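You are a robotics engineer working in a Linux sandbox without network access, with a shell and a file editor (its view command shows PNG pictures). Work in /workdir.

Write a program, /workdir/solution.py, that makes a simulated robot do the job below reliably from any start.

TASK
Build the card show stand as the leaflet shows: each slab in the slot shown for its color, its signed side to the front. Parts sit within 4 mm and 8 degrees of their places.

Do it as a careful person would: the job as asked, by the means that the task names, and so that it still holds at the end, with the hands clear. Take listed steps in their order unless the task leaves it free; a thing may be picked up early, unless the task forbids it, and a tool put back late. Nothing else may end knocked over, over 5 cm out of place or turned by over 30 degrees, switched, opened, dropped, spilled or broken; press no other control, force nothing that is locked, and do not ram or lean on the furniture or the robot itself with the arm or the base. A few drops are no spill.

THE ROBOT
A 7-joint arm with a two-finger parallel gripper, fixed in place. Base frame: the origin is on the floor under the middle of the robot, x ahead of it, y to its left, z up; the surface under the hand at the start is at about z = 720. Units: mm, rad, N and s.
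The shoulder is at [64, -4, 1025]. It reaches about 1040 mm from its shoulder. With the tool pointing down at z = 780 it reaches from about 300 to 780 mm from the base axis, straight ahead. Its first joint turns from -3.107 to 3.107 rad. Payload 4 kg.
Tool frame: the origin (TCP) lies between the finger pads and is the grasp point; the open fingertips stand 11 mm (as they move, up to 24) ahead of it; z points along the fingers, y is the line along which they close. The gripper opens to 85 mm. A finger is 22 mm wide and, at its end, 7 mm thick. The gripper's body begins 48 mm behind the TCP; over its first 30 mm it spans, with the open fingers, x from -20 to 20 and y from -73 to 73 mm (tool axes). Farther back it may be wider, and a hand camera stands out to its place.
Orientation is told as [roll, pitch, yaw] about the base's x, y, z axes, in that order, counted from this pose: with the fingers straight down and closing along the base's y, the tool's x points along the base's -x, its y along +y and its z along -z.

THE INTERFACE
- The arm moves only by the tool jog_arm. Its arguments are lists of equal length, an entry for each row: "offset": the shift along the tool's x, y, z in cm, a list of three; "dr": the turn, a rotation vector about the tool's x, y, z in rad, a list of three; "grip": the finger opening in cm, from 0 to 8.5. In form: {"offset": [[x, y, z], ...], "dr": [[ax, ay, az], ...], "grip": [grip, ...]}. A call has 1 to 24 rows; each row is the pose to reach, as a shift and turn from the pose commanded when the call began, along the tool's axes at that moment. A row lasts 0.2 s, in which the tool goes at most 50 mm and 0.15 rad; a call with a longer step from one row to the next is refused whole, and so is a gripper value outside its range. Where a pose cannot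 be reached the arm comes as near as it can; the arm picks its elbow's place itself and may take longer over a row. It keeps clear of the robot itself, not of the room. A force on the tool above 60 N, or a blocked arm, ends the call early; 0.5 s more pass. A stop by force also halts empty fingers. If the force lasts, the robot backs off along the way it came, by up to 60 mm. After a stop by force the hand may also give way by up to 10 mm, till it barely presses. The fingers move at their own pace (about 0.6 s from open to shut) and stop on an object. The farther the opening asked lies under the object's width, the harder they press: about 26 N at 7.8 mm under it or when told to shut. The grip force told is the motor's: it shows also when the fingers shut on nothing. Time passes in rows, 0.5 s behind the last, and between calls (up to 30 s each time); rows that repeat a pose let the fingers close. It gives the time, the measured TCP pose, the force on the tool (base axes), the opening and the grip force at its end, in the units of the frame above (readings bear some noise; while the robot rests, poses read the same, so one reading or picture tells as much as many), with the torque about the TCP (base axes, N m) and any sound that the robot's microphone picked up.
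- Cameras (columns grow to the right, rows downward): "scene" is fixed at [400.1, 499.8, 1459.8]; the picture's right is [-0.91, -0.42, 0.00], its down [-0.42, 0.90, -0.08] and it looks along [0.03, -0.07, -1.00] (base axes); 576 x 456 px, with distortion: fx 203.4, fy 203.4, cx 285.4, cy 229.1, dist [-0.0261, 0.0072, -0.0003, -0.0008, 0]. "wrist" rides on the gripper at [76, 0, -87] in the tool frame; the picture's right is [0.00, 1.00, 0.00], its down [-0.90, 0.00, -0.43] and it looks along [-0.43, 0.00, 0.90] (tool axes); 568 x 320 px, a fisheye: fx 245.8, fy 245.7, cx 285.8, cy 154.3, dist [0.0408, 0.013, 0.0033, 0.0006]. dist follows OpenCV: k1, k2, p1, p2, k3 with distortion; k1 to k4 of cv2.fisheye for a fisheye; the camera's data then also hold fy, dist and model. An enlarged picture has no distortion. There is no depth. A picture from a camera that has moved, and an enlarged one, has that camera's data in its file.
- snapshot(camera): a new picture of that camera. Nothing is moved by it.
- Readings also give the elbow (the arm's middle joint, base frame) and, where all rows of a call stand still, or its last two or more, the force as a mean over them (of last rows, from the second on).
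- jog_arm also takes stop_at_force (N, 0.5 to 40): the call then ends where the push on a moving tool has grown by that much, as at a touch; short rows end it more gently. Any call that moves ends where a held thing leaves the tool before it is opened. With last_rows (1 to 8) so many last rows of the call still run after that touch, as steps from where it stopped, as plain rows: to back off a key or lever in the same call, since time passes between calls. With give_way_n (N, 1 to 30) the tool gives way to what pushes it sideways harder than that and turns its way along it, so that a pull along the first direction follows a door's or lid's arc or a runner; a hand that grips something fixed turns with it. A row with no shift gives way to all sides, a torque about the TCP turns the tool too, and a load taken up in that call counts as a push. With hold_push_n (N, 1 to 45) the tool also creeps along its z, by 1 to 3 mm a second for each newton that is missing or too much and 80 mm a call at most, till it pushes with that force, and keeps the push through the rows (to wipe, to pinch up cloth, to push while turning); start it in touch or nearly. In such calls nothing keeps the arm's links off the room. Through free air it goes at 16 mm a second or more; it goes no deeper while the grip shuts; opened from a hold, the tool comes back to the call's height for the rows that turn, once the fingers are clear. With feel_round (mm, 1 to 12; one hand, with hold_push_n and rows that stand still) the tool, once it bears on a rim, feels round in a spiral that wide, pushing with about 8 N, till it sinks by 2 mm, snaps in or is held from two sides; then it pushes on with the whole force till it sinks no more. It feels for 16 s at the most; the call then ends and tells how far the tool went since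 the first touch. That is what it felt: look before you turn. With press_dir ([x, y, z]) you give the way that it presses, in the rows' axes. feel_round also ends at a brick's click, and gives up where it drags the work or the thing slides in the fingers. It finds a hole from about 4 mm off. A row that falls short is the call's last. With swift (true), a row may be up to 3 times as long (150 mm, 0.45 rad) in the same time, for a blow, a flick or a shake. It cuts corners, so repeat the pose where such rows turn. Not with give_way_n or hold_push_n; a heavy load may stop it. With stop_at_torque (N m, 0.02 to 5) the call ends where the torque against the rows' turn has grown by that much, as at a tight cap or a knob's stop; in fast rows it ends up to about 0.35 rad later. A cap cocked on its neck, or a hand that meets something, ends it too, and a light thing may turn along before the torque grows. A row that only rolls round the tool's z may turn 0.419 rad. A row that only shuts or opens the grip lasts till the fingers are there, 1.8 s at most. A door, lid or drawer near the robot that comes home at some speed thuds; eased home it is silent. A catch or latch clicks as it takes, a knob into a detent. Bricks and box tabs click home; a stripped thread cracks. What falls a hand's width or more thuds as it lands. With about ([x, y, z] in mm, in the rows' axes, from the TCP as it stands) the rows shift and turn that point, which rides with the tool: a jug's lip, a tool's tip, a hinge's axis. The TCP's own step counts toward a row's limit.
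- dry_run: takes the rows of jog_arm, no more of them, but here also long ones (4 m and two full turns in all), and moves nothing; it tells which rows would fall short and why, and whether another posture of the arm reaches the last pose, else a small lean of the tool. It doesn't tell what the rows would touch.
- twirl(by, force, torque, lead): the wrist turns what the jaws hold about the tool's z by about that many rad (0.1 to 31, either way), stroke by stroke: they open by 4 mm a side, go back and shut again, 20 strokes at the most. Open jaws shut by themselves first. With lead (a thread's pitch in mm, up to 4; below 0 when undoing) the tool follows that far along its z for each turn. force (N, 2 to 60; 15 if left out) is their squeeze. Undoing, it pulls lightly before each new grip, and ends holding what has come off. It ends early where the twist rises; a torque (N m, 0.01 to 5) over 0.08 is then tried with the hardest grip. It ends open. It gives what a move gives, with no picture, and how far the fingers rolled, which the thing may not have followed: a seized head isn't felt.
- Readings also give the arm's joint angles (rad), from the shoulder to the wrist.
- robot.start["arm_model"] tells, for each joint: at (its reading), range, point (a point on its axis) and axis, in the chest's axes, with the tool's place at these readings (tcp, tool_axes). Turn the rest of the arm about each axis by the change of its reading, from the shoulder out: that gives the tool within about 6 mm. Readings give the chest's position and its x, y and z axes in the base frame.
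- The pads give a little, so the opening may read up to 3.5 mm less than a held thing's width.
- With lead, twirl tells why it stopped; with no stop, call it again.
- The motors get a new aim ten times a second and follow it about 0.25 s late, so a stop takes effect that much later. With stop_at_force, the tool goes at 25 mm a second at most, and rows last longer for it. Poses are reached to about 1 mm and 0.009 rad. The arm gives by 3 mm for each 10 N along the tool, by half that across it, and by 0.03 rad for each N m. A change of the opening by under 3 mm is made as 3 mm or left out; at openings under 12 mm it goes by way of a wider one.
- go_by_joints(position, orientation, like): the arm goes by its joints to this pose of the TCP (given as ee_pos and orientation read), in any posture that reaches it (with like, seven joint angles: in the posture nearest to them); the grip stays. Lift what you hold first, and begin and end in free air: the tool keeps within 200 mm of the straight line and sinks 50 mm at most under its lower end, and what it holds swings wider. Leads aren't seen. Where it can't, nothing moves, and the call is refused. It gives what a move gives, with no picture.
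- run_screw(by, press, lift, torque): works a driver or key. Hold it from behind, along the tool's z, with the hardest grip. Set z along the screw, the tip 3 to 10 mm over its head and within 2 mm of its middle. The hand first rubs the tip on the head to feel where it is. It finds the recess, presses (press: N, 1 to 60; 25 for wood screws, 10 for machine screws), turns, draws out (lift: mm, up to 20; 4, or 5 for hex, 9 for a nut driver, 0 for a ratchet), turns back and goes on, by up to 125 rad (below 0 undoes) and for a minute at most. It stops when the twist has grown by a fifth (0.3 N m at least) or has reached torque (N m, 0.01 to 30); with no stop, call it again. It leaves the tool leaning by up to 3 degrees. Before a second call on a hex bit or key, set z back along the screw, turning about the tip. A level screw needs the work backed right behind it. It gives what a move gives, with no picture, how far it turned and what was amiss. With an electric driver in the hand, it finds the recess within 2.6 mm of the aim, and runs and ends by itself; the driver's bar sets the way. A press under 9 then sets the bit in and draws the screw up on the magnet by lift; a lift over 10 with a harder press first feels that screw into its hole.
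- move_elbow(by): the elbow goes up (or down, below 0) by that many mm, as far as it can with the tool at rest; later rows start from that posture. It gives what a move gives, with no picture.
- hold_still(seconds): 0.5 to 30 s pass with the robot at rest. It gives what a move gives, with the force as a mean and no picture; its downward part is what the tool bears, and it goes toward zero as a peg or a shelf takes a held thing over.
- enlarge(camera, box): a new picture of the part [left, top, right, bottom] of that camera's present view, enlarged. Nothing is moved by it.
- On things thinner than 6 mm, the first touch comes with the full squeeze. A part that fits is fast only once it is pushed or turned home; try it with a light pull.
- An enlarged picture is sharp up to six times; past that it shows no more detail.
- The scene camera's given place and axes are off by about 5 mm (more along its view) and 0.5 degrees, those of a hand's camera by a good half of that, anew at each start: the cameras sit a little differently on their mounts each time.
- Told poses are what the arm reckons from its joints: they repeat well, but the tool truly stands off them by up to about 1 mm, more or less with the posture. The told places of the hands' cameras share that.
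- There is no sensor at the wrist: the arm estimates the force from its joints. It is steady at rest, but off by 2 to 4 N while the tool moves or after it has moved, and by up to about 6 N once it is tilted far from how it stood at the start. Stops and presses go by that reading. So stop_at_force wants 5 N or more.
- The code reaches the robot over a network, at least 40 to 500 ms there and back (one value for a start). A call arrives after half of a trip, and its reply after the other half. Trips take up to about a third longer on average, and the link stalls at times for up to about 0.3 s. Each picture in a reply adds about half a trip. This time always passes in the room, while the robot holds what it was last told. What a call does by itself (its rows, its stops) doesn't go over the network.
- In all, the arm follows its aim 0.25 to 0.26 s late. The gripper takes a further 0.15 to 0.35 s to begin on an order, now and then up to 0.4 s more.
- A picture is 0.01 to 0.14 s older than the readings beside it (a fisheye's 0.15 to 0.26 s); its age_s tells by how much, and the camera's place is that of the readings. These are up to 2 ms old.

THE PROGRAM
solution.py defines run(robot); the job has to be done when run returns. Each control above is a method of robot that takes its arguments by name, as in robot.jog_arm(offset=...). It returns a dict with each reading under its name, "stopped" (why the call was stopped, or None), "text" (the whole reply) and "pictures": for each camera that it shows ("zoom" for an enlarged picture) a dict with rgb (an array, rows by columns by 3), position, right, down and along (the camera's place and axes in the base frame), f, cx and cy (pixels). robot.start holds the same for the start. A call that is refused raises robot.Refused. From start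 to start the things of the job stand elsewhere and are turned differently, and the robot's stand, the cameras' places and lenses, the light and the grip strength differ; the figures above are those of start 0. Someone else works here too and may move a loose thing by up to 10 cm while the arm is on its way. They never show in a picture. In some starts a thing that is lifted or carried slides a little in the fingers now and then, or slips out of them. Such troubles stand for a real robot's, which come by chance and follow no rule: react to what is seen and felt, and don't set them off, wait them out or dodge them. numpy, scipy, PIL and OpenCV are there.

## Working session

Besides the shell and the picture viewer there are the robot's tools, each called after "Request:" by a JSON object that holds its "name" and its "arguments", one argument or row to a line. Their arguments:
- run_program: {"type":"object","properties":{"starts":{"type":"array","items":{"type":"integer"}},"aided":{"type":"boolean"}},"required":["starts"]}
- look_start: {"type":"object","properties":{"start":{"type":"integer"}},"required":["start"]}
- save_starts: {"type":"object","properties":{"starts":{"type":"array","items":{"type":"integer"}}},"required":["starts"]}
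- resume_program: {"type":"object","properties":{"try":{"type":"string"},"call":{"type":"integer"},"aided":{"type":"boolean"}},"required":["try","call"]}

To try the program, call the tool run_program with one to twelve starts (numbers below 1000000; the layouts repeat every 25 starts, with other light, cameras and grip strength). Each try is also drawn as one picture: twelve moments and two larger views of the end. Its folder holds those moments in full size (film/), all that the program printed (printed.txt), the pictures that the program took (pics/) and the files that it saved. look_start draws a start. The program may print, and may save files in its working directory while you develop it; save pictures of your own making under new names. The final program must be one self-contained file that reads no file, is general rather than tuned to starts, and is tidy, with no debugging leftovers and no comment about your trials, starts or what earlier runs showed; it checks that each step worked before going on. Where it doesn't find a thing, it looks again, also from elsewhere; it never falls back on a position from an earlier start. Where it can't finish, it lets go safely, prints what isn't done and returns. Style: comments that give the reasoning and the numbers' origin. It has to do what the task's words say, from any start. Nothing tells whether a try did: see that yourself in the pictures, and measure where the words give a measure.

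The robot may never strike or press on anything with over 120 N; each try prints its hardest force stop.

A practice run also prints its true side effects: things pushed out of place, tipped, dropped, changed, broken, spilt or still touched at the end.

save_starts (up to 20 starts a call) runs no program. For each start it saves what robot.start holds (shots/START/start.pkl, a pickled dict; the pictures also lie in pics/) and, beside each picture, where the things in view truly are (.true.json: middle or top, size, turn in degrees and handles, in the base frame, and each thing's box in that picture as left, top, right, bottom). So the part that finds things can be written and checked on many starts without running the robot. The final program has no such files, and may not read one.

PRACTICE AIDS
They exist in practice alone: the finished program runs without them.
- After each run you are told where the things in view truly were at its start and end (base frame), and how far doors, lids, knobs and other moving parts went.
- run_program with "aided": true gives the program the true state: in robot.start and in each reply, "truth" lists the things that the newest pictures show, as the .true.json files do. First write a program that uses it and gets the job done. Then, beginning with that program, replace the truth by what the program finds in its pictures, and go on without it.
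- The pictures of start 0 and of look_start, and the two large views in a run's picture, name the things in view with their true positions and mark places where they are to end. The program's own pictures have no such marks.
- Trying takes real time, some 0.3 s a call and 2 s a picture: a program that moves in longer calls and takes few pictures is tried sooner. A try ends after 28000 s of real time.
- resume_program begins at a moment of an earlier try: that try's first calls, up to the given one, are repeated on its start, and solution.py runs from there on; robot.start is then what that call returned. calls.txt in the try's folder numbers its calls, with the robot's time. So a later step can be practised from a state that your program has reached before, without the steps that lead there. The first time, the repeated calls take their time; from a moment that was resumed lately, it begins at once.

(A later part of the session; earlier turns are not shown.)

```bash
cd /workdir && ls && wc -l src/*.py && cat src/e_plan.py
```

```text
R0.pkl
R1.pkl
R2.pkl
R3.pkl
Z0.pkl
bench.sh
build.py
cal0.npy
cal0.py
cal1.py
cam.py
dev_drop.py
dev_drop1.py
dev_extra.py
dev_log.py
dev_overlay.py
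dev_resume.py
dev_trace.py
dev_x.py
drops.pkl
drops.py
e1.py
ed.py
evheld.py
evshow.py
h0.py
h1.py
h2.py
held.pkl
held2.pkl
hunt_dev.py
hunts.pkl
lib.py
m.png
meas.py
mk.sh
mkheld.py
mkres.py
montage.py
mot.py
o1.txt
o2.txt
old_hunt.py
pics
prof
runs
shots
solution.py
solution_v9.py
src
src_v1
src_v2
src_v3
src_v4
src_v5
src_v6
src_v7
src_v8
src_v9
start0
t1.py
t10.py
t11.py
t12.py
t13.py
t14.py
t15.py
t16.py
t17.py
t18.py
t19.py
t2.py
t20.py
t21.py
t22.py
t23.py
t24.py
t25.py
t26.py
t27.py
t28.py
t29.py
t3.py
t30.py
t31.py
t32.py
t33.py
t34.py
t35.py
t36.py
t37.py
t38.py
t39.py
t4.py
t40.py
t41.py
t42.py
t43.py
t44.py
t45.py
t46.py
t47.py
t48.py
t49.py
t5.py
t50.py
t51.py
t52.py
t53.py
t54.py
t55.py
t56.py
t57.py
t58.py
t59.py
t6.py
t60.py
t61.py
t62.py
t63.py
t64.py
t7.py
t8.py
t9.py
truthsum.py
v1.py
x1.py
   224 src/a_geom.py
   217 src/b_parts.py
   597 src/c_vision.py
   319 src/d_motion.py
   359 src/e_plan.py
   797 src/f_build.py
  2513 total


# ----------------------------------------------------------------------------
# Choosing grasps and ways to put a part in. A grasp is the tool's pose in the
# part's axes. Each choice has a cost, and the least wins.
# ----------------------------------------------------------------------------
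LOOK_RISE = 65.0          # from this far above a grasp the fingers are clear of the part
LIFT_OUT = 28.0           # the rack's slots, the deepest, hold 22 mm
HOVER = 10.0              # over a joint's mouth for the last look
STRADDLE = 12.0           # the opening that leaves a slab free but within 1.2 degrees
LEAST_GAP = 3.0           # the hand's model is good to about 2 mm
PAD_HALF, PAD_LONG = 11.0, 37.5


def fingertip(width):
    return Z * linkage(width)[0]


def width_of(shape, grasp):
    """How wide a part is between the fingers."""
    return 2 * shape.half[np.abs(grasp[:3, 1]).argmax()]


def by_faces(shape, grasp):
    return shape.kind == "slab" and bool(width_of(shape, grasp) < STRADDLE)


def strain(*tools):
    """A cost for coming near the arm's limits; infinite beyond them, or with the hand near level."""
    if not all(tool[2, 2] < -0.4 and reachable(tool) for tool in tools):
        return np.inf
    far, bend, roll, _ = np.abs([posture(tool) for tool in tools]).T
    # A nearly straight wrist has to swing far for a small turn of the hand.
    over = [(far - 700) / 80, (330 - far) / 100, 2 * (bend - 1.8), 0.5 - bend, 2 * (roll - 2.7)]
    return np.maximum(over, 0).max(1).sum()


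def tightest(way, moving, room, enough=8.0, too_little=-np.inf):
    """The least gap along a way between a solid (tool axes) and the room or the table."""
    least = enough
    for pose in samples(way, 12.0, 0.1):
        solid = moving.at(pose)
        least = min(least, solid.gap(room, max(least, 1)), solid.dots()[:, 2].min() - TABLE)
        if least < too_little:
            break
    return least


def squeeze(room, *sweeps):
    """A cost for passing closer than 8 mm on these (way, solid); infinite under LEAST_GAP."""
    least = 8.0
    for way, moving in sweeps:
        least = tightest(way, moving, room, least, LEAST_GAP)
        if least < LEAST_GAP:
            return np.inf
    return 0.08 * (8 - least)


def cheapest(options):
    """Of (rough cost, function that gives a further cost and a result), the best cost and result.

    The further cost takes long to work out, so it is asked for only where it can matter.
    """
    best = (np.inf, None)
    for rough, work_out in sorted(options, key=lambda option: option[0]):
        if rough >= best[0]:
            break
        cost, result = work_out()
        if rough + cost < best[0]:
            best = (rough + cost, result)
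    return best


def standing_grasps(shape):
    """Grasps from above on an upright part. Tilts are for reach and to pass other parts."""
    # How far the fingertips reach down over the part. Deep holds are the safest,
    # shallow ones lift the knuckles over its neighbours.
    overlaps = {"post": {36: 0, 29: 0.1, 20: 0.2, 14: 0.3, 10: 0.45},
                "slab": {36: 0, CAP: 0.04, 20: 0.12, 14: 0.35},
                "rail": {18: 0, 15: 0.12, 12: 0.3, 9: 0.5}}[shape.kind]
    top, pads = shape.core[2] + shape.half[2], fingertip(2 * shape.half[1]) - 12 * Z
    yaws = np.arange(0, 4, 1 if shape.kind == "post" else 2) * np.pi / 2
    for (overlap, cost), yaw, tilt in itertools.product(overlaps.items(), yaws, np.arange(-7, 8) / 10):
        # With the camera tilted too steeply over the part, its foot is out of sight.
        yield (cost + abs(tilt) + 1.5 * max(0, tilt - 0.25),
               tool_at(Z * (top - overlap + 12), yaw, tilt) @ frame(-pads))


def fallen_grasps(shape, pose):
    """Grasps all over a part that lies or leans in any way.

    The hand tilts by up to 1 rad, as it has to share the turn that stands the part up.
    """
    slab = shape.kind == "slab"
    middle, half = (shape.middle, shape.high - shape.middle) if slab else (shape.core, shape.half)
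    down = -pose[2, :3]
    pad = np.array(list(itertools.product(np.arange(0.5 - PAD_HALF, PAD_HALF), [0],
                                          np.arange(0.5 - PAD_LONG, 0))))     # square millimetres
    for across, closing in enumerate(np.eye(3)):
        if 2 * half[across] > FULL_OPEN or abs(down[across]) > 0.75:
            continue
        inward = unit(down - closing * down[across])
        sites = itertools.product(*([0] if k == across or h < 16 else
                                    np.linspace(12 - h, h - 12, 3 + 2 * int(h // 45))
                                    for k, h in enumerate(half)))
        for site, side, tilt in itertools.product(sites, (closing, -closing), np.arange(-5, 6) / 5):
            # The pads' lowest corner stays off what the part lies on; by little for a flat slab.
            below = ((half - np.sign(inward) * site) / (np.abs(inward) + 1e-6)).min()
            for sink in {min(below - (0.7 if below < 5 else 2.5), most) for most in (20, 10, 2)}:
                tips = frame(middle + site + inward * (sink - PAD_HALF * abs(np.sin(tilt))))
                tips[:3, :3] = np.c_[np.cross(side, inward), side, inward]
                tips = tips @ frame(turn=Y * tilt)
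                touching = put(tips, pad) - middle
                touching = touching[np.all(np.abs(touching) < half, axis=1)]
                if len(touching) >= 25:
                    # A small patch far from the part's middle lets it swivel.
                    lever = norm(touching.mean(0)) * (3 if shape.kind == "rail" else 1)
                    yield (0.5 * abs(tilt) + (6 + 0.04 * lever) / np.sqrt(len(touching)),
                           tips @ frame(-fingertip(2 * half[across])))


class Placing:
    """A way to put a held part in a seat: turned by `spin` and leaning to the front by `roll`.

    The rows of the stand are 58 mm apart and the hand's knuckles stand out by 62 mm,
    so a part in front of a higher one has to go in leaning.
    """

    def __init__(self, shape, seat, spin, roll, grasp):
        self.shape, self.seat, self.spin, self.roll = shape, seat, spin, roll
        # A leaning part goes in only as far as the play of its joint allows (0.8 mm in a
        # rail's holes, 1.5 mm in a slot). It slides down the rest when it is let go.
        play = 1.1 if shape.kind == "slab" else 0.8
        self.depth = min(seat.depth, CHAMFER + play / (abs(roll) + 1e-9))
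        self.guided, self.last_roll = by_faces(shape, grasp) and seat.depth > 0, 0.0
        self.opening = (STRADDLE if self.guided else
                        min(width_of(shape, grasp) + (4 if roll else 14), FULL_OPEN))

    def pose(self, depth):
        """The part's pose when it is this deep in its joint (below 0: over it)."""
        target = self.seat.pose()
        pose = shifted(target, Z * (self.seat.depth - depth))
        about = put(pose, self.shape.tip + Z * max(depth, 0) / 2)
        return turned(pose, target[:3, 0] * self.roll, about) @ self.spin

    def parting(self, grasp):
        """The tool's pose from which it goes straight up after letting go.

        A slab left leaning by over 2.5 degrees would fall against the side of its slot. So
        the parted fingers slide up to its last 7 mm and guide its top over the slot.
        """
        if not self.guided:
            return self.pose(self.depth) @ grasp
        target = self.seat.pose()
        tool, top = target @ self.spin @ grasp, put(target, Z * (SLAB_HIGH - 7))
        tool = shifted(tool, Z * (top - put(tool, fingertip(STRADDLE)))[2])
        # It rests on the finger toward which it leans, 2.75 mm off their middle.
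        tool = shifted(tool, target[:3, 1] * np.clip(45 * self.roll, -1.8, 1.8))
        return turned(tool, target[:3, 0] * self.last_roll, top)


def placings(part, seats, grasp, room):
    """The options for putting a part that is held like this in a seat, for `cheapest`."""
    shape, tip = part.shape, put(inv(grasp), part.shape.tip)

    def work_out(placing, inside, hover):
        opened = hand(placing.opening)
        loaded = hand(width_of(shape, grasp)) + shape.solid.at(inv(grasp))
        # On a plain top the fingertips come nearer to it than to anything else.
        inside = shifted(inside, Z * LEAST_GAP * (not placing.depth))
        cost = squeeze(room, (line(inside, hover), opened))
        if cost == np.inf:
            return cost, None
        best = (np.inf, 0.0)
        for placing.last_roll in (0, 0.09, -0.09, 0.17) if placing.guided else [0]:
            parting = placing.parting(grasp) if placing.guided else inside
            more = abs(placing.last_roll) + strain(parting)
            if more < best[0]:
                more += squeeze(room, (line(inside, parting), opened),
                                (column(parting, fingertip(placing.opening), 110), opened))
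                best = min(best, (more, placing.last_roll))
        placing.last_roll = best[1]
        # A neighbour right under the camera hides the slot.
        hidden = room.hides(put(hover, CAMERA_AT), put(hover, tip[None]) + Z * 5)[0]
        return max(cost, best[0], squeeze(room, (column(hover, tip, 160), loaded))) + 0.4 * hidden, placing

    for seat in seats:
        rolls = [0]
        if seat is part.seat:
            # Only a hold by its faces leaves room for a slab's neighbour and can guide it.
            rolls = {"post": [0], "rail": [0, 0.04, -0.04, 0.14, 0.17, 0.2],
                     "slab": [0, 0.04, -0.04, 0.06, 0.08, -0.08, 0.11] * by_faces(shape, grasp)}[shape.kind]
        for spin in seat.turns:
            for roll in rolls if (seat.pose() @ spin @ grasp)[2, 2] < -0.4 else []:
                placing = Placing(shape, seat, spin, roll, grasp)
                inside, hover = placing.pose(placing.depth) @ grasp, placing.pose(-HOVER) @ grasp
                rough = seat.cost + 3 * abs(roll) + strain(inside, hover)
                if rough < np.inf:
                    yield rough, functools.partial(work_out, placing, inside, hover)


def plain_seats(shape, lyings, tops, room):
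    """Free places on these tops where a part can lie so that it is easy to take again."""
    seats = []
    for lying, yaw in itertools.product(lyings, np.arange(12) * np.pi / 6):
        options = []
        for top, x, y in itertools.product(tops, (-70, 0, 70), (-50, 0, 50)):
            place = frame((x, y, 0), Z * yaw) @ lying @ frame(-shape.middle)
            dots = put(place, shape.solid.dots())
            if np.any(np.abs([x, y]) + 0.35 * np.ptp(dots[:, :2], axis=0) > top.shape.half[:2]):
                continue
            seat = Seat(top, shifted(place, -Z * dots[:, 2].min()), symmetries(shape))
            pose = seat.pose()
            # A post or slab that lies is next taken at a slant from its top end, a rail from above.
            if shape.kind == "rail":
                tool = min((tool_at(put(pose, shape.middle) + Z * 25, heading(pose[:3, 1]) + a)
                            for a in (-np.pi / 2, np.pi / 2)), key=strain)
            else:
                at = put(pose, Z * (shape.high[2] - 30)) + Z * 20
                tool = tool_at(at, heading(pose[:3, 2]), 0.8) @ frame(-Z * 12)
            seat.cost = strain(tool) + norm([x, y]) / 300

            def work_out(seat=seat, pose=pose, tool=tool):
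                free = shape.solid.at(shifted(pose, Z * 12)).gap(room) > 11
                return squeeze(room, (column(tool, Z * 12, 100), hand(FULL_OPEN))) if free else np.inf, seat
            options.append((seat.cost, work_out))
        seats.append(cheapest(options)[1])
    return [seat for seat in seats if seat]


def sideways(pose):
    """Level directions: those along a part's own axes, and twelve more."""
    own = [sign * unit(axis * (X + Y)) for axis in pose[:3, :3].T if abs(axis[2]) < 0.7 for sign in (1, -1)]
    return own + [spin[:3, 0] for spin in spins(12)]


def way_out(part, room):
    """The shifts that free a part, and the least gap as it rises from there.

    A part in a hole comes out along its own axis; one under a rail has to come out sideways.
    The shifts are None for a part that is hemmed in.
    """
    pose, solid = part.pose, part.shape.solid
    lifts = [[way * LIFT_OUT] for way in [pose[:3, 2]] * upright(pose) + [Z]]
    slides = [[Z * rise, (side + Z * slope) * far] for far, rise, slope, side
              in itertools.product((20, 45, 80, 120), (4, 0.5), (1, 0), sideways(pose))]
    touching = min(tightest(line(pose, pose), solid, room), 0) - 1.5
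    for shifts in lifts + slides:
        stops = [shifted(pose, by) for by in np.cumsum([0 * Z] + shifts, axis=0)]
        if all(tightest(line(a, b), solid, room, 1) > touching for a, b in zip(stops, stops[1:])):
            gap = tightest(line(stops[-1], shifted(stops[-1], Z * 280)), solid, room)
            if gap > -1.5:
                return shifts, gap
    return None, 0.0


Grip = collections.namedtuple("Grip", "grasp opening approach shifts")


def plan_grip(part, seat_lists, room, failed):
    """The grip that serves best both where the part is and where it goes; None if none does.

    seat_lists yields lists of seats, the most useful first. Tool poses near those in
    `failed` cost more, so that a new attempt differs from the last.
    """
    shape, pose = part.shape, part.pose
    shifts, gap = way_out(part, room)
    grasps = list(standing_grasps(shape)) if upright(pose) else []

    def pick_up(grasp):
        tool, width, tip = pose @ grasp, width_of(shape, grasp), put(inv(grasp), shape.tip)
        # The fingertips come nearer to what the part lies on than to anything else.
        raised, freed = shifted(tool, Z * LEAST_GAP), shifted(tool, sum(shifts))
        for (more, play), (extra, approach) in itertools.product(
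                ((0, 20), (0.3, 8)), ((0, Z * LOOK_RISE), (0.3, -tool[:3, 2] * 90))):
            opening = min(width + play, FULL_OPEN)
            opened, inward = hand(opening), straight(raised, fingertip(opening), approach)
            cost = squeeze(room, (inward, opened), (column(inward(1), fingertip(opening), 65), opened))
            if cost < np.inf and tightest(inward, opened, part.solid(), 1) > 0.5:
                rising = column(freed, tip, 130)
                cost += squeeze(room, (line(raised, freed), hand(width)), (rising, hand(width)))
                if tightest(rising, shape.solid.at(inv(grasp)), room) < min(gap - 1, LEAST_GAP):
                    break
                return cost + more + extra, Grip(grasp, opening, approach, shifts)
        return np.inf, None

    def work_out(grasp, options):
        key = grasp.tobytes()
        if key not in picks:
            picks[key] = pick_up(grasp)
        cost, grip = picks[key]
        if cost < np.inf:
            cost += cheapest(options)[0] - min(option[0] for option in options)
        return cost, grip

    def choices(grasps, seats):
        for cost, grasp in grasps:
            tool = pose @ grasp
            cost += strain(tool, shifted(tool, sum(shifts)))
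            options = list(placings(part, seats, grasp, room)) if cost < np.inf else []
            if options:
                cost += 0.7 * sum(stride(tool, other, 15, 0.3) < 1 for other in failed)
                yield cost + min(option[0] for option in options), functools.partial(work_out, grasp, options)

    picks = {}
    for seats in seat_lists if shifts else []:
        for some in (grasps, fallen_grasps(shape, pose)):
            grip = cheapest(choices(some, seats))[1]
            if grip:
                return grip
    return None


def plan_push(part, room, failed):
    """How the shut fingers can push a part that can't be gripped nearer and into the open.

    Returns the tool's poses behind the part and at the end of the push, or None.
    """
    shape, pose, solid, shut = part.shape, part.pose, part.solid(), hand(0)
    middle, half = put(pose, shape.middle), shape.high - shape.middle
    lengthwise = 0.6 * np.diag(half)[half > 16]
    aims = put(pose, shape.middle + np.vstack([0 * half, lengthwise, -lengthwise]))
    # Between the things that stand on the table there is surely table.
    table = cv2.convexHull(np.vstack([room.dots(), solid.dots()])[:, :2].astype(np.float32))

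    def work_out(first, last):
        # The fingertips come nearer to what the part lies on than to anything else.
        start, end = shifted(first, Z * LEAST_GAP), shifted(last, Z * LEAST_GAP)
        down = column(start, fingertip(0), 150)
        cost = squeeze(room, (line(end, start), shut), (down, shut))
        return cost if cost == np.inf or tightest(down, shut, solid, 2) > 1 else np.inf, (first, last)

    def touches(shift):
        behind, along = middle - shift * 1000, unit(shift)
        for spot in behind + (aims - behind) * solid.depth(behind, aims)[:, None]:
            # A push beside the part's middle turns it more than it shifts it.
            cost = norm(np.cross(spot - middle, along)) / 60
            spot = np.r_[spot[:2], max(spot[2] - 8, solid.dots()[:, 2].min() + 1.5)] - along * 18
            # A part that is still there was jammed or missed when it was last pushed from that spot.
            cost += sum(norm(put(other, fingertip(0)) - spot) < 30 for other in failed)
            yaws = heading(along) + np.arange(8) * np.pi / 4
            for yaw, tilt in itertools.product(yaws, np.arange(-3, 4) / 3):
                first = tool_at(spot, yaw, tilt) @ frame(X * PAD_HALF * np.sign(tilt) - fingertip(0))
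                last = shifted(first, shift + along * 8)
                yield cost + 0.5 * abs(tilt) + strain(first, last), functools.partial(work_out, first, last)

    options = []
    for side, far in itertools.product(sideways(pose), (40, 90)):
        shift = side * far
        if cv2.pointPolygonTest(table, tuple((middle + shift)[:2]), True) > 20:
            slide = line(shifted(pose, Z * 3), shifted(pose, shift + Z * 3))
            jam = -min(tightest(slide, shape.solid, room), 0)
            above = solid.dots()[::10] + shift + Z * np.array([45, 90, 135])[:, None, None]
            near = np.maximum(45 - room.distance(above.reshape(-1, 3)), 0)
            cramped = near.max() + 2 * near.mean()
            remote = max(norm((middle + shift)[:2]) - 650, 0)
            options.append((jam / 3 + cramped / 20 + remote / 40 + far / 300,
                            lambda shift=shift: cheapest(touches(shift))))
    return cheapest(options)[1]
```

```bash
cd /workdir && cat t63.py t64.py; ls runs | tail -20; cat montage.py; cat mk.sh; cat build.py
```

```text
exec(open('/workdir/t27.py').read().split("if __name__")[0])
np.set_printoptions(precision=2,suppress=True)
def layout(base,foam,rack):
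    b=Builder.__new__(Builder); b.base,b.parts=kit(); b.rack,b.foam=Part('rack',rack_shape()),Part('foam',foam_shape())
    b.held=None;b.grasp=None;b.failed=[];b.setbacks=0;b.arm=FakeArm()
    b.base.pose=frame((*base[:2],BASE_TOP),Z*np.radians(base[2]))
    b.foam.pose=frame((*foam[:2],FOAM_TOP),Z*np.radians(foam[2]+180)); b.rack.pose=frame((*rack[:2],RACK_TOP),Z*np.radians(rack[2]))
    P=b.parts
    for p,x in zip((P[0],P[1],P[3],P[4]),(-90,90,-30,30)): p.pose=b.foam.pose@frame((x,-66,0))
    P[2].pose=b.foam.pose@frame((0,68,0)); P[5].pose=b.foam.pose
    # orange, purple, green, blue, red, yellow
    for p,(x,y,s) in zip(P[6:],((52,0,0),(-52,65,1),(52,-65,1),(52,65,0),(-52,-65,0),(-52,0,0))): p.pose=b.rack.pose@frame((x,y,-RACK_DEEP),Z*np.pi*s)
    return b
def plan_all(b,only=None,verbose=True):
    bad=[]
    for k,part in enumerate(b.parts):
        if only is None or k in only:
            t=time.process_time()
            g=plan_grip(part,itertools.islice(b.seat_lists(part),1),b.room(part),[])
            if not g:
                bad.append(part.name)
                if verbose: print('%-18s NO GRIP %.1f'%(part.name,time.process_time()-t))
            elif verbose:
                b.held,b.grasp=part,g.grasp; cost,pl=cheapest(placings(part,[part.seat],g.grasp,b.room()))
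                print('%-18s open %.0f tip %s z %s | cost %.2f roll %.2f/%.2f q %s cpu %.1f'%(part.name,g.opening,np.round(put(g.grasp,fingertip(width_of(part.shape,g.grasp)))),g.grasp[:3,2],cost,pl.roll,pl.last_roll,np.array(posture(pl.pose(0)@g.grasp)),time.process_time()-t))
        b.held=None; part.pose=part.seat.pose(); part.built=True
    return bad
if __name__=='__main__':
    b=layout((557,363,-174.3),(328,575,-35),(749,138,-43))
    print([np.round(p.pose[:2,3]) for p in b.parts])
    plan_all(b)
exec(open('/workdir/t63.py').read().split("if __name__=='__main__':\n    b=layout")[0])
import multiprocessing as mp
def one(a):
    r,yaw=a
    b=layout((r*np.cos(0.6),r*np.sin(0.6),yaw),(150,650,-35),(650,-100,-43)); out=[]
    for p in b.parts: p.pose=None
    t=time.process_time()
    for k,part in enumerate(b.parts):
        room=b.room(part)
        if k in (3,4,5,6,7,8,9,10,11):
            def opts():
                for c,g in standing_grasps(part.shape):
                    for rough,w in placings(part,[part.seat],g,room): yield c+rough,w
            out.append(cheapest(opts())[0])
        part.pose=part.seat.pose(); part.built=True
    print(r,'%4d'%yaw,' '.join('%5.2f'%c for c in out),'cpu %.0f'%(time.process_time()-t),flush=True)
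if __name__=='__main__':
    print('r   yaw  lpost rpost mrail orang purpl green blue  red   yellow')
    with mp.Pool(2) as p: p.map(one,[(int(sys.argv[1]),y) for y in range(-180,180,int(sys.argv[2]))],chunksize=1)
037_start209
038_start203
039_start225
039_start227
039_start229
039_start231
039_start233
039_start235
040_start12
040_start13
040_start14
040_start15
040_start16
040_start17
040_start18
040_start19
040_start20
040_start21
040_start22
040_start23
import sys, cv2, numpy as np
out=sys.argv[1]; cols=int(sys.argv[2]); fs=sys.argv[3:]
ims=[cv2.imread(f) for f in fs]
h=max(i.shape[0] for i in ims); w=max(i.shape[1] for i in ims)
rows=(len(ims)+cols-1)//cols
M=np.zeros((rows*h,cols*w,3),np.uint8)
for k,i in enumerate(ims):
    M[k//cols*h:k//cols*h+i.shape[0],k%cols*w:k%cols*w+i.shape[1]]=i
cv2.imwrite(out,M)
python3 build.py dev_overlay.py dev_log.py dev_trace.py "$@"
import sys,glob
parts=sorted(glob.glob('/workdir/src/*.py'))
s=''.join(open(p).read() for p in parts)
for extra in sys.argv[1:]: s+='\n\n'+open(extra).read()
open('/workdir/solution.py','w').write(s)
compile(s,'solution.py','exec'); print(len(s.splitlines()),'lines')
```

```bash
cd /workdir && ls runs/040_start12 runs/040_start12/film; python3 -c "
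import cv2,glob
for f in sorted(glob.glob('runs/040_start12/film/*'))+['runs/040_start12/film.png']: print(f,cv2.imread(f).shape)"; ls runs/040_start12/pics | head -20; ls runs/040_start12/pics | wc -l
```

```text
runs/040_start12:
calls.txt
film
film.png
pics
printed.txt
solution.py

runs/040_start12/film:
00_0s.png
01_24s.png
02_80s.png
03_104s.png
04_151s.png
05_189s.png
06_265s.png
07_329s.png
08_452s.png
09_557s.png
10_731s.png
11_789s.png
runs/040_start12/film/00_0s.png (400, 640, 3)
runs/040_start12/film/01_24s.png (400, 640, 3)
runs/040_start12/film/02_80s.png (400, 640, 3)
runs/040_start12/film/03_104s.png (400, 640, 3)
runs/040_start12/film/04_151s.png (400, 640, 3)
runs/040_start12/film/05_189s.png (400, 640, 3)
runs/040_start12/film/06_265s.png (400, 640, 3)
runs/040_start12/film/07_329s.png (400, 640, 3)
runs/040_start12/film/08_452s.png (400, 640, 3)
runs/040_start12/film/09_557s.png (400, 640, 3)
runs/040_start12/film/10_731s.png (400, 640, 3)
runs/040_start12/film/11_789s.png (400, 640, 3)
runs/040_start12/film.png (1000, 1280, 3)
000_scene.json
000_scene.png
000_wrist.json
000_wrist.png
003_zoom.json
003_zoom.png
007_zoom.json
007_zoom.png
010_zoom.json
010_zoom.png
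014_zoom.json
014_zoom.png
017_zoom.json
017_zoom.png
021_zoom.json
021_zoom.png
026_zoom.json
026_zoom.png
030_zoom.json
030_zoom.png
162
```

```bash
cd /workdir && cat src/a_geom.py src/b_parts.py
```

```text
"""Builds the card show stand from its kit, in the order of the leaflet.

Every part is a small box model. The models are laid over the cameras' pictures
to find the parts, to see how they sit in the fingers and to check them once they
are in place; the same boxes tell whether a grasp or a path is clear.
Units are mm, rad and N. A pose is a 4 x 4 matrix.
"""
import collections
import functools
import itertools
import re

import cv2
import numpy as np
from scipy.ndimage import gaussian_filter1d, map_coordinates
from scipy.spatial.transform import Rotation

# ----------------------------------------------------------------------------
# Poses
# ----------------------------------------------------------------------------
X, Y, Z = np.eye(3)
inv = np.linalg.inv
norm = np.linalg.norm


def frame(at=(0, 0, 0), turn=(0, 0, 0)):
    """The pose with this origin and this rotation vector."""
    pose = np.eye(4)
    pose[:3, :3] = Rotation.from_rotvec(np.array(turn, float)).as_matrix()
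    pose[:3, 3] = at
    return pose


def put(pose, points):
    """Points given in a pose's axes, in its parent's axes."""
    return np.asarray(points, float) @ pose[:3, :3].T + pose[:3, 3]


def shifted(pose, by):
    return frame(by) @ pose


def turned(pose, turn, about):
    """The pose after a turn about a point, both given in the parent's axes."""
    return frame(about, turn) @ frame(-np.asarray(about, float)) @ pose


def turn_of(pose):
    return Rotation.from_matrix(pose[:3, :3]).as_rotvec()


def heading(vector):
    return np.arctan2(vector[1], vector[0])


def wrap(angle):
    return (angle + np.pi) % (2 * np.pi) - np.pi


def dot(a, b):
    """Along the last axis."""
    return np.einsum("...i,...i->...", a, b)


def unit(vectors):
    return vectors / (np.sqrt(dot(vectors, vectors))[..., None] + 1e-12)


def between(a, b, share):
    """The pose that share of the way from a to b."""
    step = inv(a) @ b
    return a @ frame(step[:3, 3] * share, turn_of(step) * share)


# ----------------------------------------------------------------------------
# Solids made of boxes
# ----------------------------------------------------------------------------
class Solid:
    """A set of boxes, each a pose and three half sizes."""

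    def __init__(self, boxes=()):
        self.poses = np.array([b[0] for b in boxes], float).reshape(-1, 4, 4)
        self.halves = np.array([b[1] for b in boxes], float).reshape(-1, 3)
        self._dots = None

    def at(self, pose):
        moved = Solid(list(zip(pose @ self.poses, self.halves)))
        if self._dots is not None:
            moved._dots = put(pose, self._dots)
        return moved

    def __add__(self, other):
        both = Solid(list(zip(self.poses, self.halves)) + list(zip(other.poses, other.halves)))
        both._dots = np.vstack([self.dots(), other.dots()])
        return both

    def dots(self):
        """Points along all edges: boxes first touch with a corner or an edge."""
        if self._dots is None:
            found = [np.zeros((0, 3))]
            for pose, half in zip(self.poses, self.halves):
                gap = 3.0 if half.min() < 16 else 8.0
                for axis in range(3):
                    count = int(np.ceil(2 * half[axis] / gap)) + 1
                    for signs in itertools.product((-1, 1), repeat=2):
                        line = np.tile(np.insert(signs, axis, 0) * half, (count, 1))
                        line[:, axis] = np.linspace(-half[axis], half[axis], count)
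                        found.append(put(pose, line))
            self._dots = np.vstack(found)
        return self._dots

    def local(self, points):
        """The points in every box's own axes: boxes x points x 3."""
        return (points[None] - self.poses[:, None, :3, 3]) @ self.poses[:, :3, :3]

    def distance(self, points):
        """From each point to the nearest box; below 0 inside."""
        if not len(self.halves) or not len(points):
            return np.full(len(points), np.inf)
        out = np.abs(self.local(points)) - self.halves[:, None]
        return (norm(np.maximum(out, 0), axis=2) + np.minimum(out.max(2), 0)).min(0)

    def near(self, low, high):
        """Those of the boxes that reach into this upright block of space."""
        span = np.einsum("bij,bj->bi", np.abs(self.poses[:, :3, :3]), self.halves)
        middle = self.poses[:, :3, 3]
        keep = np.all((middle + span > low) & (middle - span < high), axis=1)
        return Solid(list(zip(self.poses[keep], self.halves[keep])))

    def gap(self, other, enough=30.0):
        """The clearance between two solids, counted up to `enough`."""
        least = enough
        for a, b in ((self, other), (other, self)):
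            if not len(a.halves) or not len(b.halves):
                break
            dots = a.dots()
            dots = dots[np.all((dots > b.dots().min(0) - enough) & (dots < b.dots().max(0) + enough), 1)]
            if not len(dots):
                continue
            b, dots = b.near(dots.min(0) - enough, dots.max(0) + enough), np.ascontiguousarray(dots.T)
            for pose, half in zip(b.poses, b.halves):
                out = np.abs(pose[:3, :3].T @ (dots - pose[:3, 3:])) - half[:, None]
                most = out.max(0)
                close = most < max(least, 0)
                if close.any():
                    apart = norm(np.maximum(out[:, close], 0), axis=0) + np.minimum(most[close], 0)
                    least = min(least, apart.min())
        return least

    def depth(self, eye, points, grow=0.0):
        """How far the ray from the eye through each point gets, as a share of the way to it."""
        if not len(self.halves) or not len(points):
            return np.full(len(points), np.inf)
        start = self.local(eye[None])
        way = self.local(points) - start + 1e-9
        half = self.halves[:, None] + grow
        a, b = (-half - start) / way, (half - start) / way
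        enter, leave = np.minimum(a, b).max(2), np.maximum(a, b).min(2)
        return np.where((enter < leave) & (leave > 0), enter, np.inf).min(0)

    def hides(self, eye, points, grow=0.0):
        """Which points lie behind a box, seen from the eye."""
        return self.depth(eye, points, grow) < 1


def box(x, y, z):
    """An upright box from three ranges; a single number stands for +- that much."""
    low, high = np.array([(-r, r) if np.isscalar(r) else r for r in (x, y, z)], float).T
    return frame((low + high) / 2), (high - low) / 2


# ----------------------------------------------------------------------------
# The hand
# ----------------------------------------------------------------------------
CAMERA_AT = np.array([76.0, 0.0, -87.0])      # in the tool's axes, as specified
FULL_OPEN = 85.0


def linkage(width):
    """Fingertip z and the (y, z) of a finger's joints at this opening.

    Each finger rides on a parallelogram. Its link lengths give the specified
    outline: tips 11 mm (open) to 24 mm (shut) ahead of the TCP, y up to 73 mm.
    """
    inward = (FULL_OPEN - width) / 2
    forward = np.sqrt(57.5 ** 2 - (37 - inward) ** 2) - 44
    swing = np.arctan2(37, 44) - np.arctan2(37 - inward, 44 + forward)
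    knuckle = (30.6 + 31.7 * np.cos(swing - 0.117), -83.5 + 31.7 * np.sin(swing - 0.117))
    outer = (68.2 - inward, forward - 40.0)
    inner = (50.2 - inward, forward - 33.5)
    return 11.0 + forward, knuckle, outer, inner


def link(a, b, side, half_x, radius):
    """The box round a link from a to b. Its ends are round, so they count half."""
    a, b = np.array([0, side * a[0], a[1]]), np.array([0, side * b[0], b[1]])
    lean = np.arctan2(-(b - a)[1], (b - a)[2])
    return frame((a + b) / 2, X * lean), (half_x, radius, norm(b - a) / 2 + radius / 2)


_hands = {}


def hand(width):
    """The gripper, its camera and the wrist, in the tool's axes."""
    width = int(round(np.clip(width, 0, FULL_OPEN)))
    if width not in _hands:
        tip, knuckle, outer, inner = linkage(width)
        # Measured on side views: palm, body, wrist, the camera with its bracket,
        # the wrist's own camera housing and the plug box on the far side.
        boxes = [box(15, 22, (-66, -48)), box(16, 42, (-96, -66)), box(37, 38, (-150, -96)),
                 box(46, 46, (-330, -150)), box((62, 98), 18, (-116, -80)),
                 box((30, 66), 8, (-127, -100)), box((30, 82), 52, (-190, -130)),
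                 box((-55, -30), 19, (-122, -80))]
        for side in (-1, 1):
            pad = sorted((side * width / 2, side * (width / 2 + 7)))
            back = sorted((side * (width / 2 + 7), side * (width / 2 + 13.5)))
            boxes += [box(11, pad, (tip - 37.5, tip)), box(7.5, back, (tip - 42, tip - 6)),
                      link(inner, outer, side, 13.5, 6), link(outer, knuckle, side, 13.5, 6),
                      link(knuckle, (30.6, -83.5), side, 13.5, 6),
                      link(inner, (13.2, -77.5), side, 19.5, 6)]
        _hands[width] = Solid(boxes)
        _hands[width].dots()
    return _hands[width]


# ----------------------------------------------------------------------------
# The kit. Sizes were measured with the hand camera. In every part x runs along
# the stand, y from its front to its back and z up.
# ----------------------------------------------------------------------------
TABLE = 720.0
BASE_TOP, FOAM_TOP, RACK_TOP = TABLE + 24, TABLE + 20, TABLE + 28
POST_X, SLOT_X, ROW = 103.0, 44.0, 58.0       # holes and slots from the middle; row pitch
TALL, SHORT = 115.0, 50.0                     # posts, from shoulder to shoulder
FOOT, TENON, CHAMFER = 15.0, 18.0, 1.2        # their lower and upper tenons
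RAIL_HIGH, SLOT_DEEP, SLAB_HIGH, CAP = 22.0, 15.0, 136.0, 28.0
SLOT, RACK_SLOT, RACK_DEEP = (81.5, 7.5), (84.0, 8.0), 22.0
RACK_SLOTS = list(itertools.product((-52, 52), (-65, 0, 65)))
FOAM_HOLES = [(x, -66) for x in (-90, -30, 30, 90)]

# Hues in degrees, with the table's wood balanced to TABLE_RGB, and how far they stray.
TABLE_RGB = np.array([200.0, 172.0, 120.0])
HUES = {"red": (354, 13), "orange": (24, 11), "yellow": (50, 11), "green": (135, 35),
        "blue": (220, 20), "purple": (272, 25), "walnut": (13, 13), "oak": (37, 14)}


class Shape:
    """A kind of part: the room that it takes and the edges that a camera can see."""

    def __init__(self, kind, colour, stands=0.0, depth=0.0, tip=0.0):
        """stands: its z in the kit. depth: of its joint. tip: the z that enters first."""
        self.kind, self.colour = kind, colour
        self.stands, self.depth, self.tip = stands, depth, Z * tip
        self.boxes, self.opaque, self.holes, self.samples = [], [], [], []

    def edge(self, a, b, first, second, gap, radius=0.0, rim=False, faint=0):
        """Samples along an edge; first and second are the normals of its faces.

        faint is 1 for an edge that does not always show, 2 for one of clear plastic.
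        """
        count = max(4, int(norm(b - a) / gap))
        margin = min(0.2, 2.5 / norm(b - a))
        number = len(self.samples)
        for share in np.linspace(margin, 1 - margin, count):
            self.samples.append([*(a + (b - a) * share), *unit(b - a), *first, *second,
                                 radius, rim, faint, number])

    def block(self, x, y, z, gap, radius=0.0, skip=(), faint=0):
        """Adds a box. Edges of the faces in skip, as (axis, sign), adjoin another box."""
        pose, half = box(x, y, z)
        self.boxes.append((pose, half))
        if not faint:
            self.opaque.append((pose, half - 0.3 * radius - 0.15))
        axes = np.eye(3)
        for along in range(3):
            i, j = [k for k in range(3) if k != along]
            for si, sj in itertools.product((-1, 1), repeat=2):
                if (i, si) not in skip and (j, sj) not in skip:
                    middle = pose[:3, 3] + si * half[i] * axes[i] + sj * half[j] * axes[j]
                    reach = half[along] * axes[along]
                    self.edge(middle - reach, middle + reach, si * axes[i], sj * axes[j],
                              gap, radius, faint=faint)
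        return self

    def hole(self, x, y, z, size, face=Z, faint=0):
        """Adds a hole, whose rim shows as a step into the dark."""
        middle = np.array([x, y, z], float)
        self.holes.append((frame(middle), (size[0] / 2, size[1] / 2, RACK_DEEP)))
        for out, along, far, long in ((X, Y, *size), (Y, X, *size[::-1])):
            for sign in (-1, 1):
                side = middle + sign * out * far / 2
                self.edge(side - along * long / 2, side + along * long / 2, face, -sign * out,
                          5.0, rim=True, faint=faint)
        return self

    def done(self):
        table = np.array(self.samples, float)
        self.point, self.tangent, self.first, self.second = np.split(table[:, :12], 4, axis=1)
        self.radius, self.rim, self.faint = table[:, 12], table[:, 13] > 0, table[:, 14] > 0
        self.clear, self.edge_number = table[:, 14] > 1, table[:, 15].astype(int)
        self.solid, self.body = Solid(self.boxes), Solid(self.opaque)
        dots = self.solid.dots()
        self.low, self.high = dots.min(0), dots.max(0)
        self.middle = (self.low + self.high) / 2
        # The first box is the coloured bulk of the part.
        self.core, self.half = self.boxes[0][0][:3, 3], self.boxes[0][1]
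        return self


def base_shape():
    """Origin: the middle of its top."""
    shape = Shape("base", "walnut", BASE_TOP).block(125, 85, (-24, 0), 9, skip=[(2, -1)])
    for side in (-1, 1):
        shape.hole(side * SLOT_X, -ROW, 0, SLOT)
        for y in (0, ROW):
            shape.hole(side * POST_X, y, 0, (12.7, 12.7))
    return shape.done()


def rack_shape():
    """The white block in which the slabs come. Origin: the middle of its top."""
    shape = Shape("tray", "pale", RACK_TOP).block(105, 95, (-28, 0), 9, skip=[(2, -1)])
    for x, y in RACK_SLOTS:
        shape.hole(x, y, 0, RACK_SLOT, faint=1)
    return shape.done()


def foam_shape():
    """The grey block that bears the posts and rails. Origin: the middle of its top."""
    shape = Shape("tray", "pale", FOAM_TOP).block(128, 95, (-20, 0), 9, skip=[(2, -1)])
    for x, y in FOAM_HOLES:
        shape.hole(x, y, 0, (14, 14), faint=1)
    return shape.done()


def post_shape(length):
    """Origin: the middle of its lower shoulder. A tenon's outline ends at its chamfer."""
    shape = Shape("post", "oak", FOAM_TOP, FOOT, -FOOT).block(10, 10, (0, length), 3, radius=1.0)
    shape.block(4, 4, (length, length + TENON - CHAMFER), 2.5, skip=[(2, -1)])
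    return shape.block(6, 6, (CHAMFER - FOOT, 0), 2.5, skip=[(2, 1)]).done()


def rail_shape():
    """Origin: the middle of its underside. The end holes go right through."""
    shape = Shape("rail", "walnut", FOAM_TOP, TENON).block(119, 15, (0, RAIL_HIGH), 6)
    for side in (-1, 1):
        shape.hole(side * SLOT_X, 0, RAIL_HIGH, SLOT)
        shape.hole(side * POST_X, 0, RAIL_HIGH, (8.8, 8.8))
        shape.hole(side * POST_X, 0, 0, (8.8, 8.8), face=-Z)
    return shape.done()


def slab_shape(colour):
    """Origin: the middle of its foot. A coloured cap, the card, its clear case; signed side -y."""
    shape = Shape("slab", colour, RACK_TOP - RACK_DEEP, SLOT_DEEP)
    shape.block(40, 3.2, (SLAB_HIGH - CAP, SLAB_HIGH), 3, radius=0.8)
    shape.block(31.75, 0.2, (16.5, 105.5), 6, skip=[(2, 1)], faint=1)
    return shape.block(40, 3, (0, SLAB_HIGH - CAP), 8, skip=[(2, 1)], faint=2).done()


def assembly(members, slabs):
    """One shape out of the base and what is built on it, each with its pose in the whole.

    slabs: the solid of those that stand in it. The rim of a filled slot does not show.
    """
    shape = Shape("base", "walnut", BASE_TOP)
    for member, pose in members:
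        shape.boxes += [(pose @ p, half) for p, half in member.boxes]
        shape.opaque += [(pose @ p, half) for p, half in member.opaque]
        table = np.array(member.samples, float)
        table[:, :12] = (table[:, :12].reshape(-1, 4, 3) @ pose[:3, :3].T).reshape(-1, 12)
        table[:, :3] += pose[:3, 3]
        table[:, 15] += len(shape.samples)
        shape.samples += table.tolist()
    table = np.array(shape.samples)
    shape.samples = table[(table[:, 13] == 0) | (slabs.distance(table[:, :3]) > 2.5)]
    return shape.done()


def upright(pose):
    return bool(pose[2, 2] > 0.98)


def spins(count):
    """So many even turns about a part's own z."""
    return [frame(turn=Z * 2 * np.pi * k / count) for k in range(count)]


def symmetries(shape):
    """The turns that leave a part looking the same."""
    return spins({"post": 4, "rail": 2}.get(shape.kind, 1))


class Seat:
    """A place for a part: its pose in the axes of what carries it, and the turns that also do.

    depth is that of its joint, or 0 on a plain top.
    """

    def __init__(self, carrier, place, turns, depth=0.0, cost=0.0):
        self.carrier, self.place, self.turns, self.depth, self.cost = carrier, place, turns, depth, cost

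    def pose(self):
        return self.carrier.pose @ self.place


class Part:
    """One thing of the kit, and where it belongs on its carrier."""

    def __init__(self, name, shape, carrier=None, place=(0, 0, 0), needs=()):
        self.name, self.shape, self.needs = name, shape, [carrier, *needs]
        self.seat = Seat(carrier, frame(place), symmetries(shape), shape.depth)
        self.pose = None          # where it was last seen
        self.built = shape.kind == "base"
        self.side_known = True
        self.attempts = 0

    def solid(self):
        return self.shape.solid.at(self.pose)

    def offset(self, pose=None):
        """The part's pose in the axes of its place in the stand."""
        return inv(self.seat.pose()) @ (self.pose if pose is None else pose)


def kit():
    """The base, and the other parts in the order of the leaflet's steps."""
    base, rail = Part("base", base_shape()), rail_shape()
    parts, rows = [], []
    for size, row, length, y in (("tall", "top", TALL, ROW), ("short", "middle", SHORT, 0)):
        post = post_shape(length)
        parts += [Part(f"{side} {size} post", post, base, (x, y, 0))
                  for side, x in (("left", -POST_X), ("right", POST_X))]
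        parts.append(Part(f"{row} rail", rail, base, (0, y, length), parts[-2:]))
        rows.append((parts[-1], 0, RAIL_HIGH))
    # The leaflet's colour key, from the back row to the front row, left to right.
    key = (("orange", "purple"), ("green", "blue"), ("red", "yellow"))
    for colours, (carrier, y, top) in zip(key, rows + [(base, -ROW, 0)]):
        parts += [Part(f"{colour} slab", slab_shape(colour), carrier, (x, y, top - SLOT_DEEP))
                  for colour, x in zip(colours, (-SLOT_X, SLOT_X))]
    return base, parts
```

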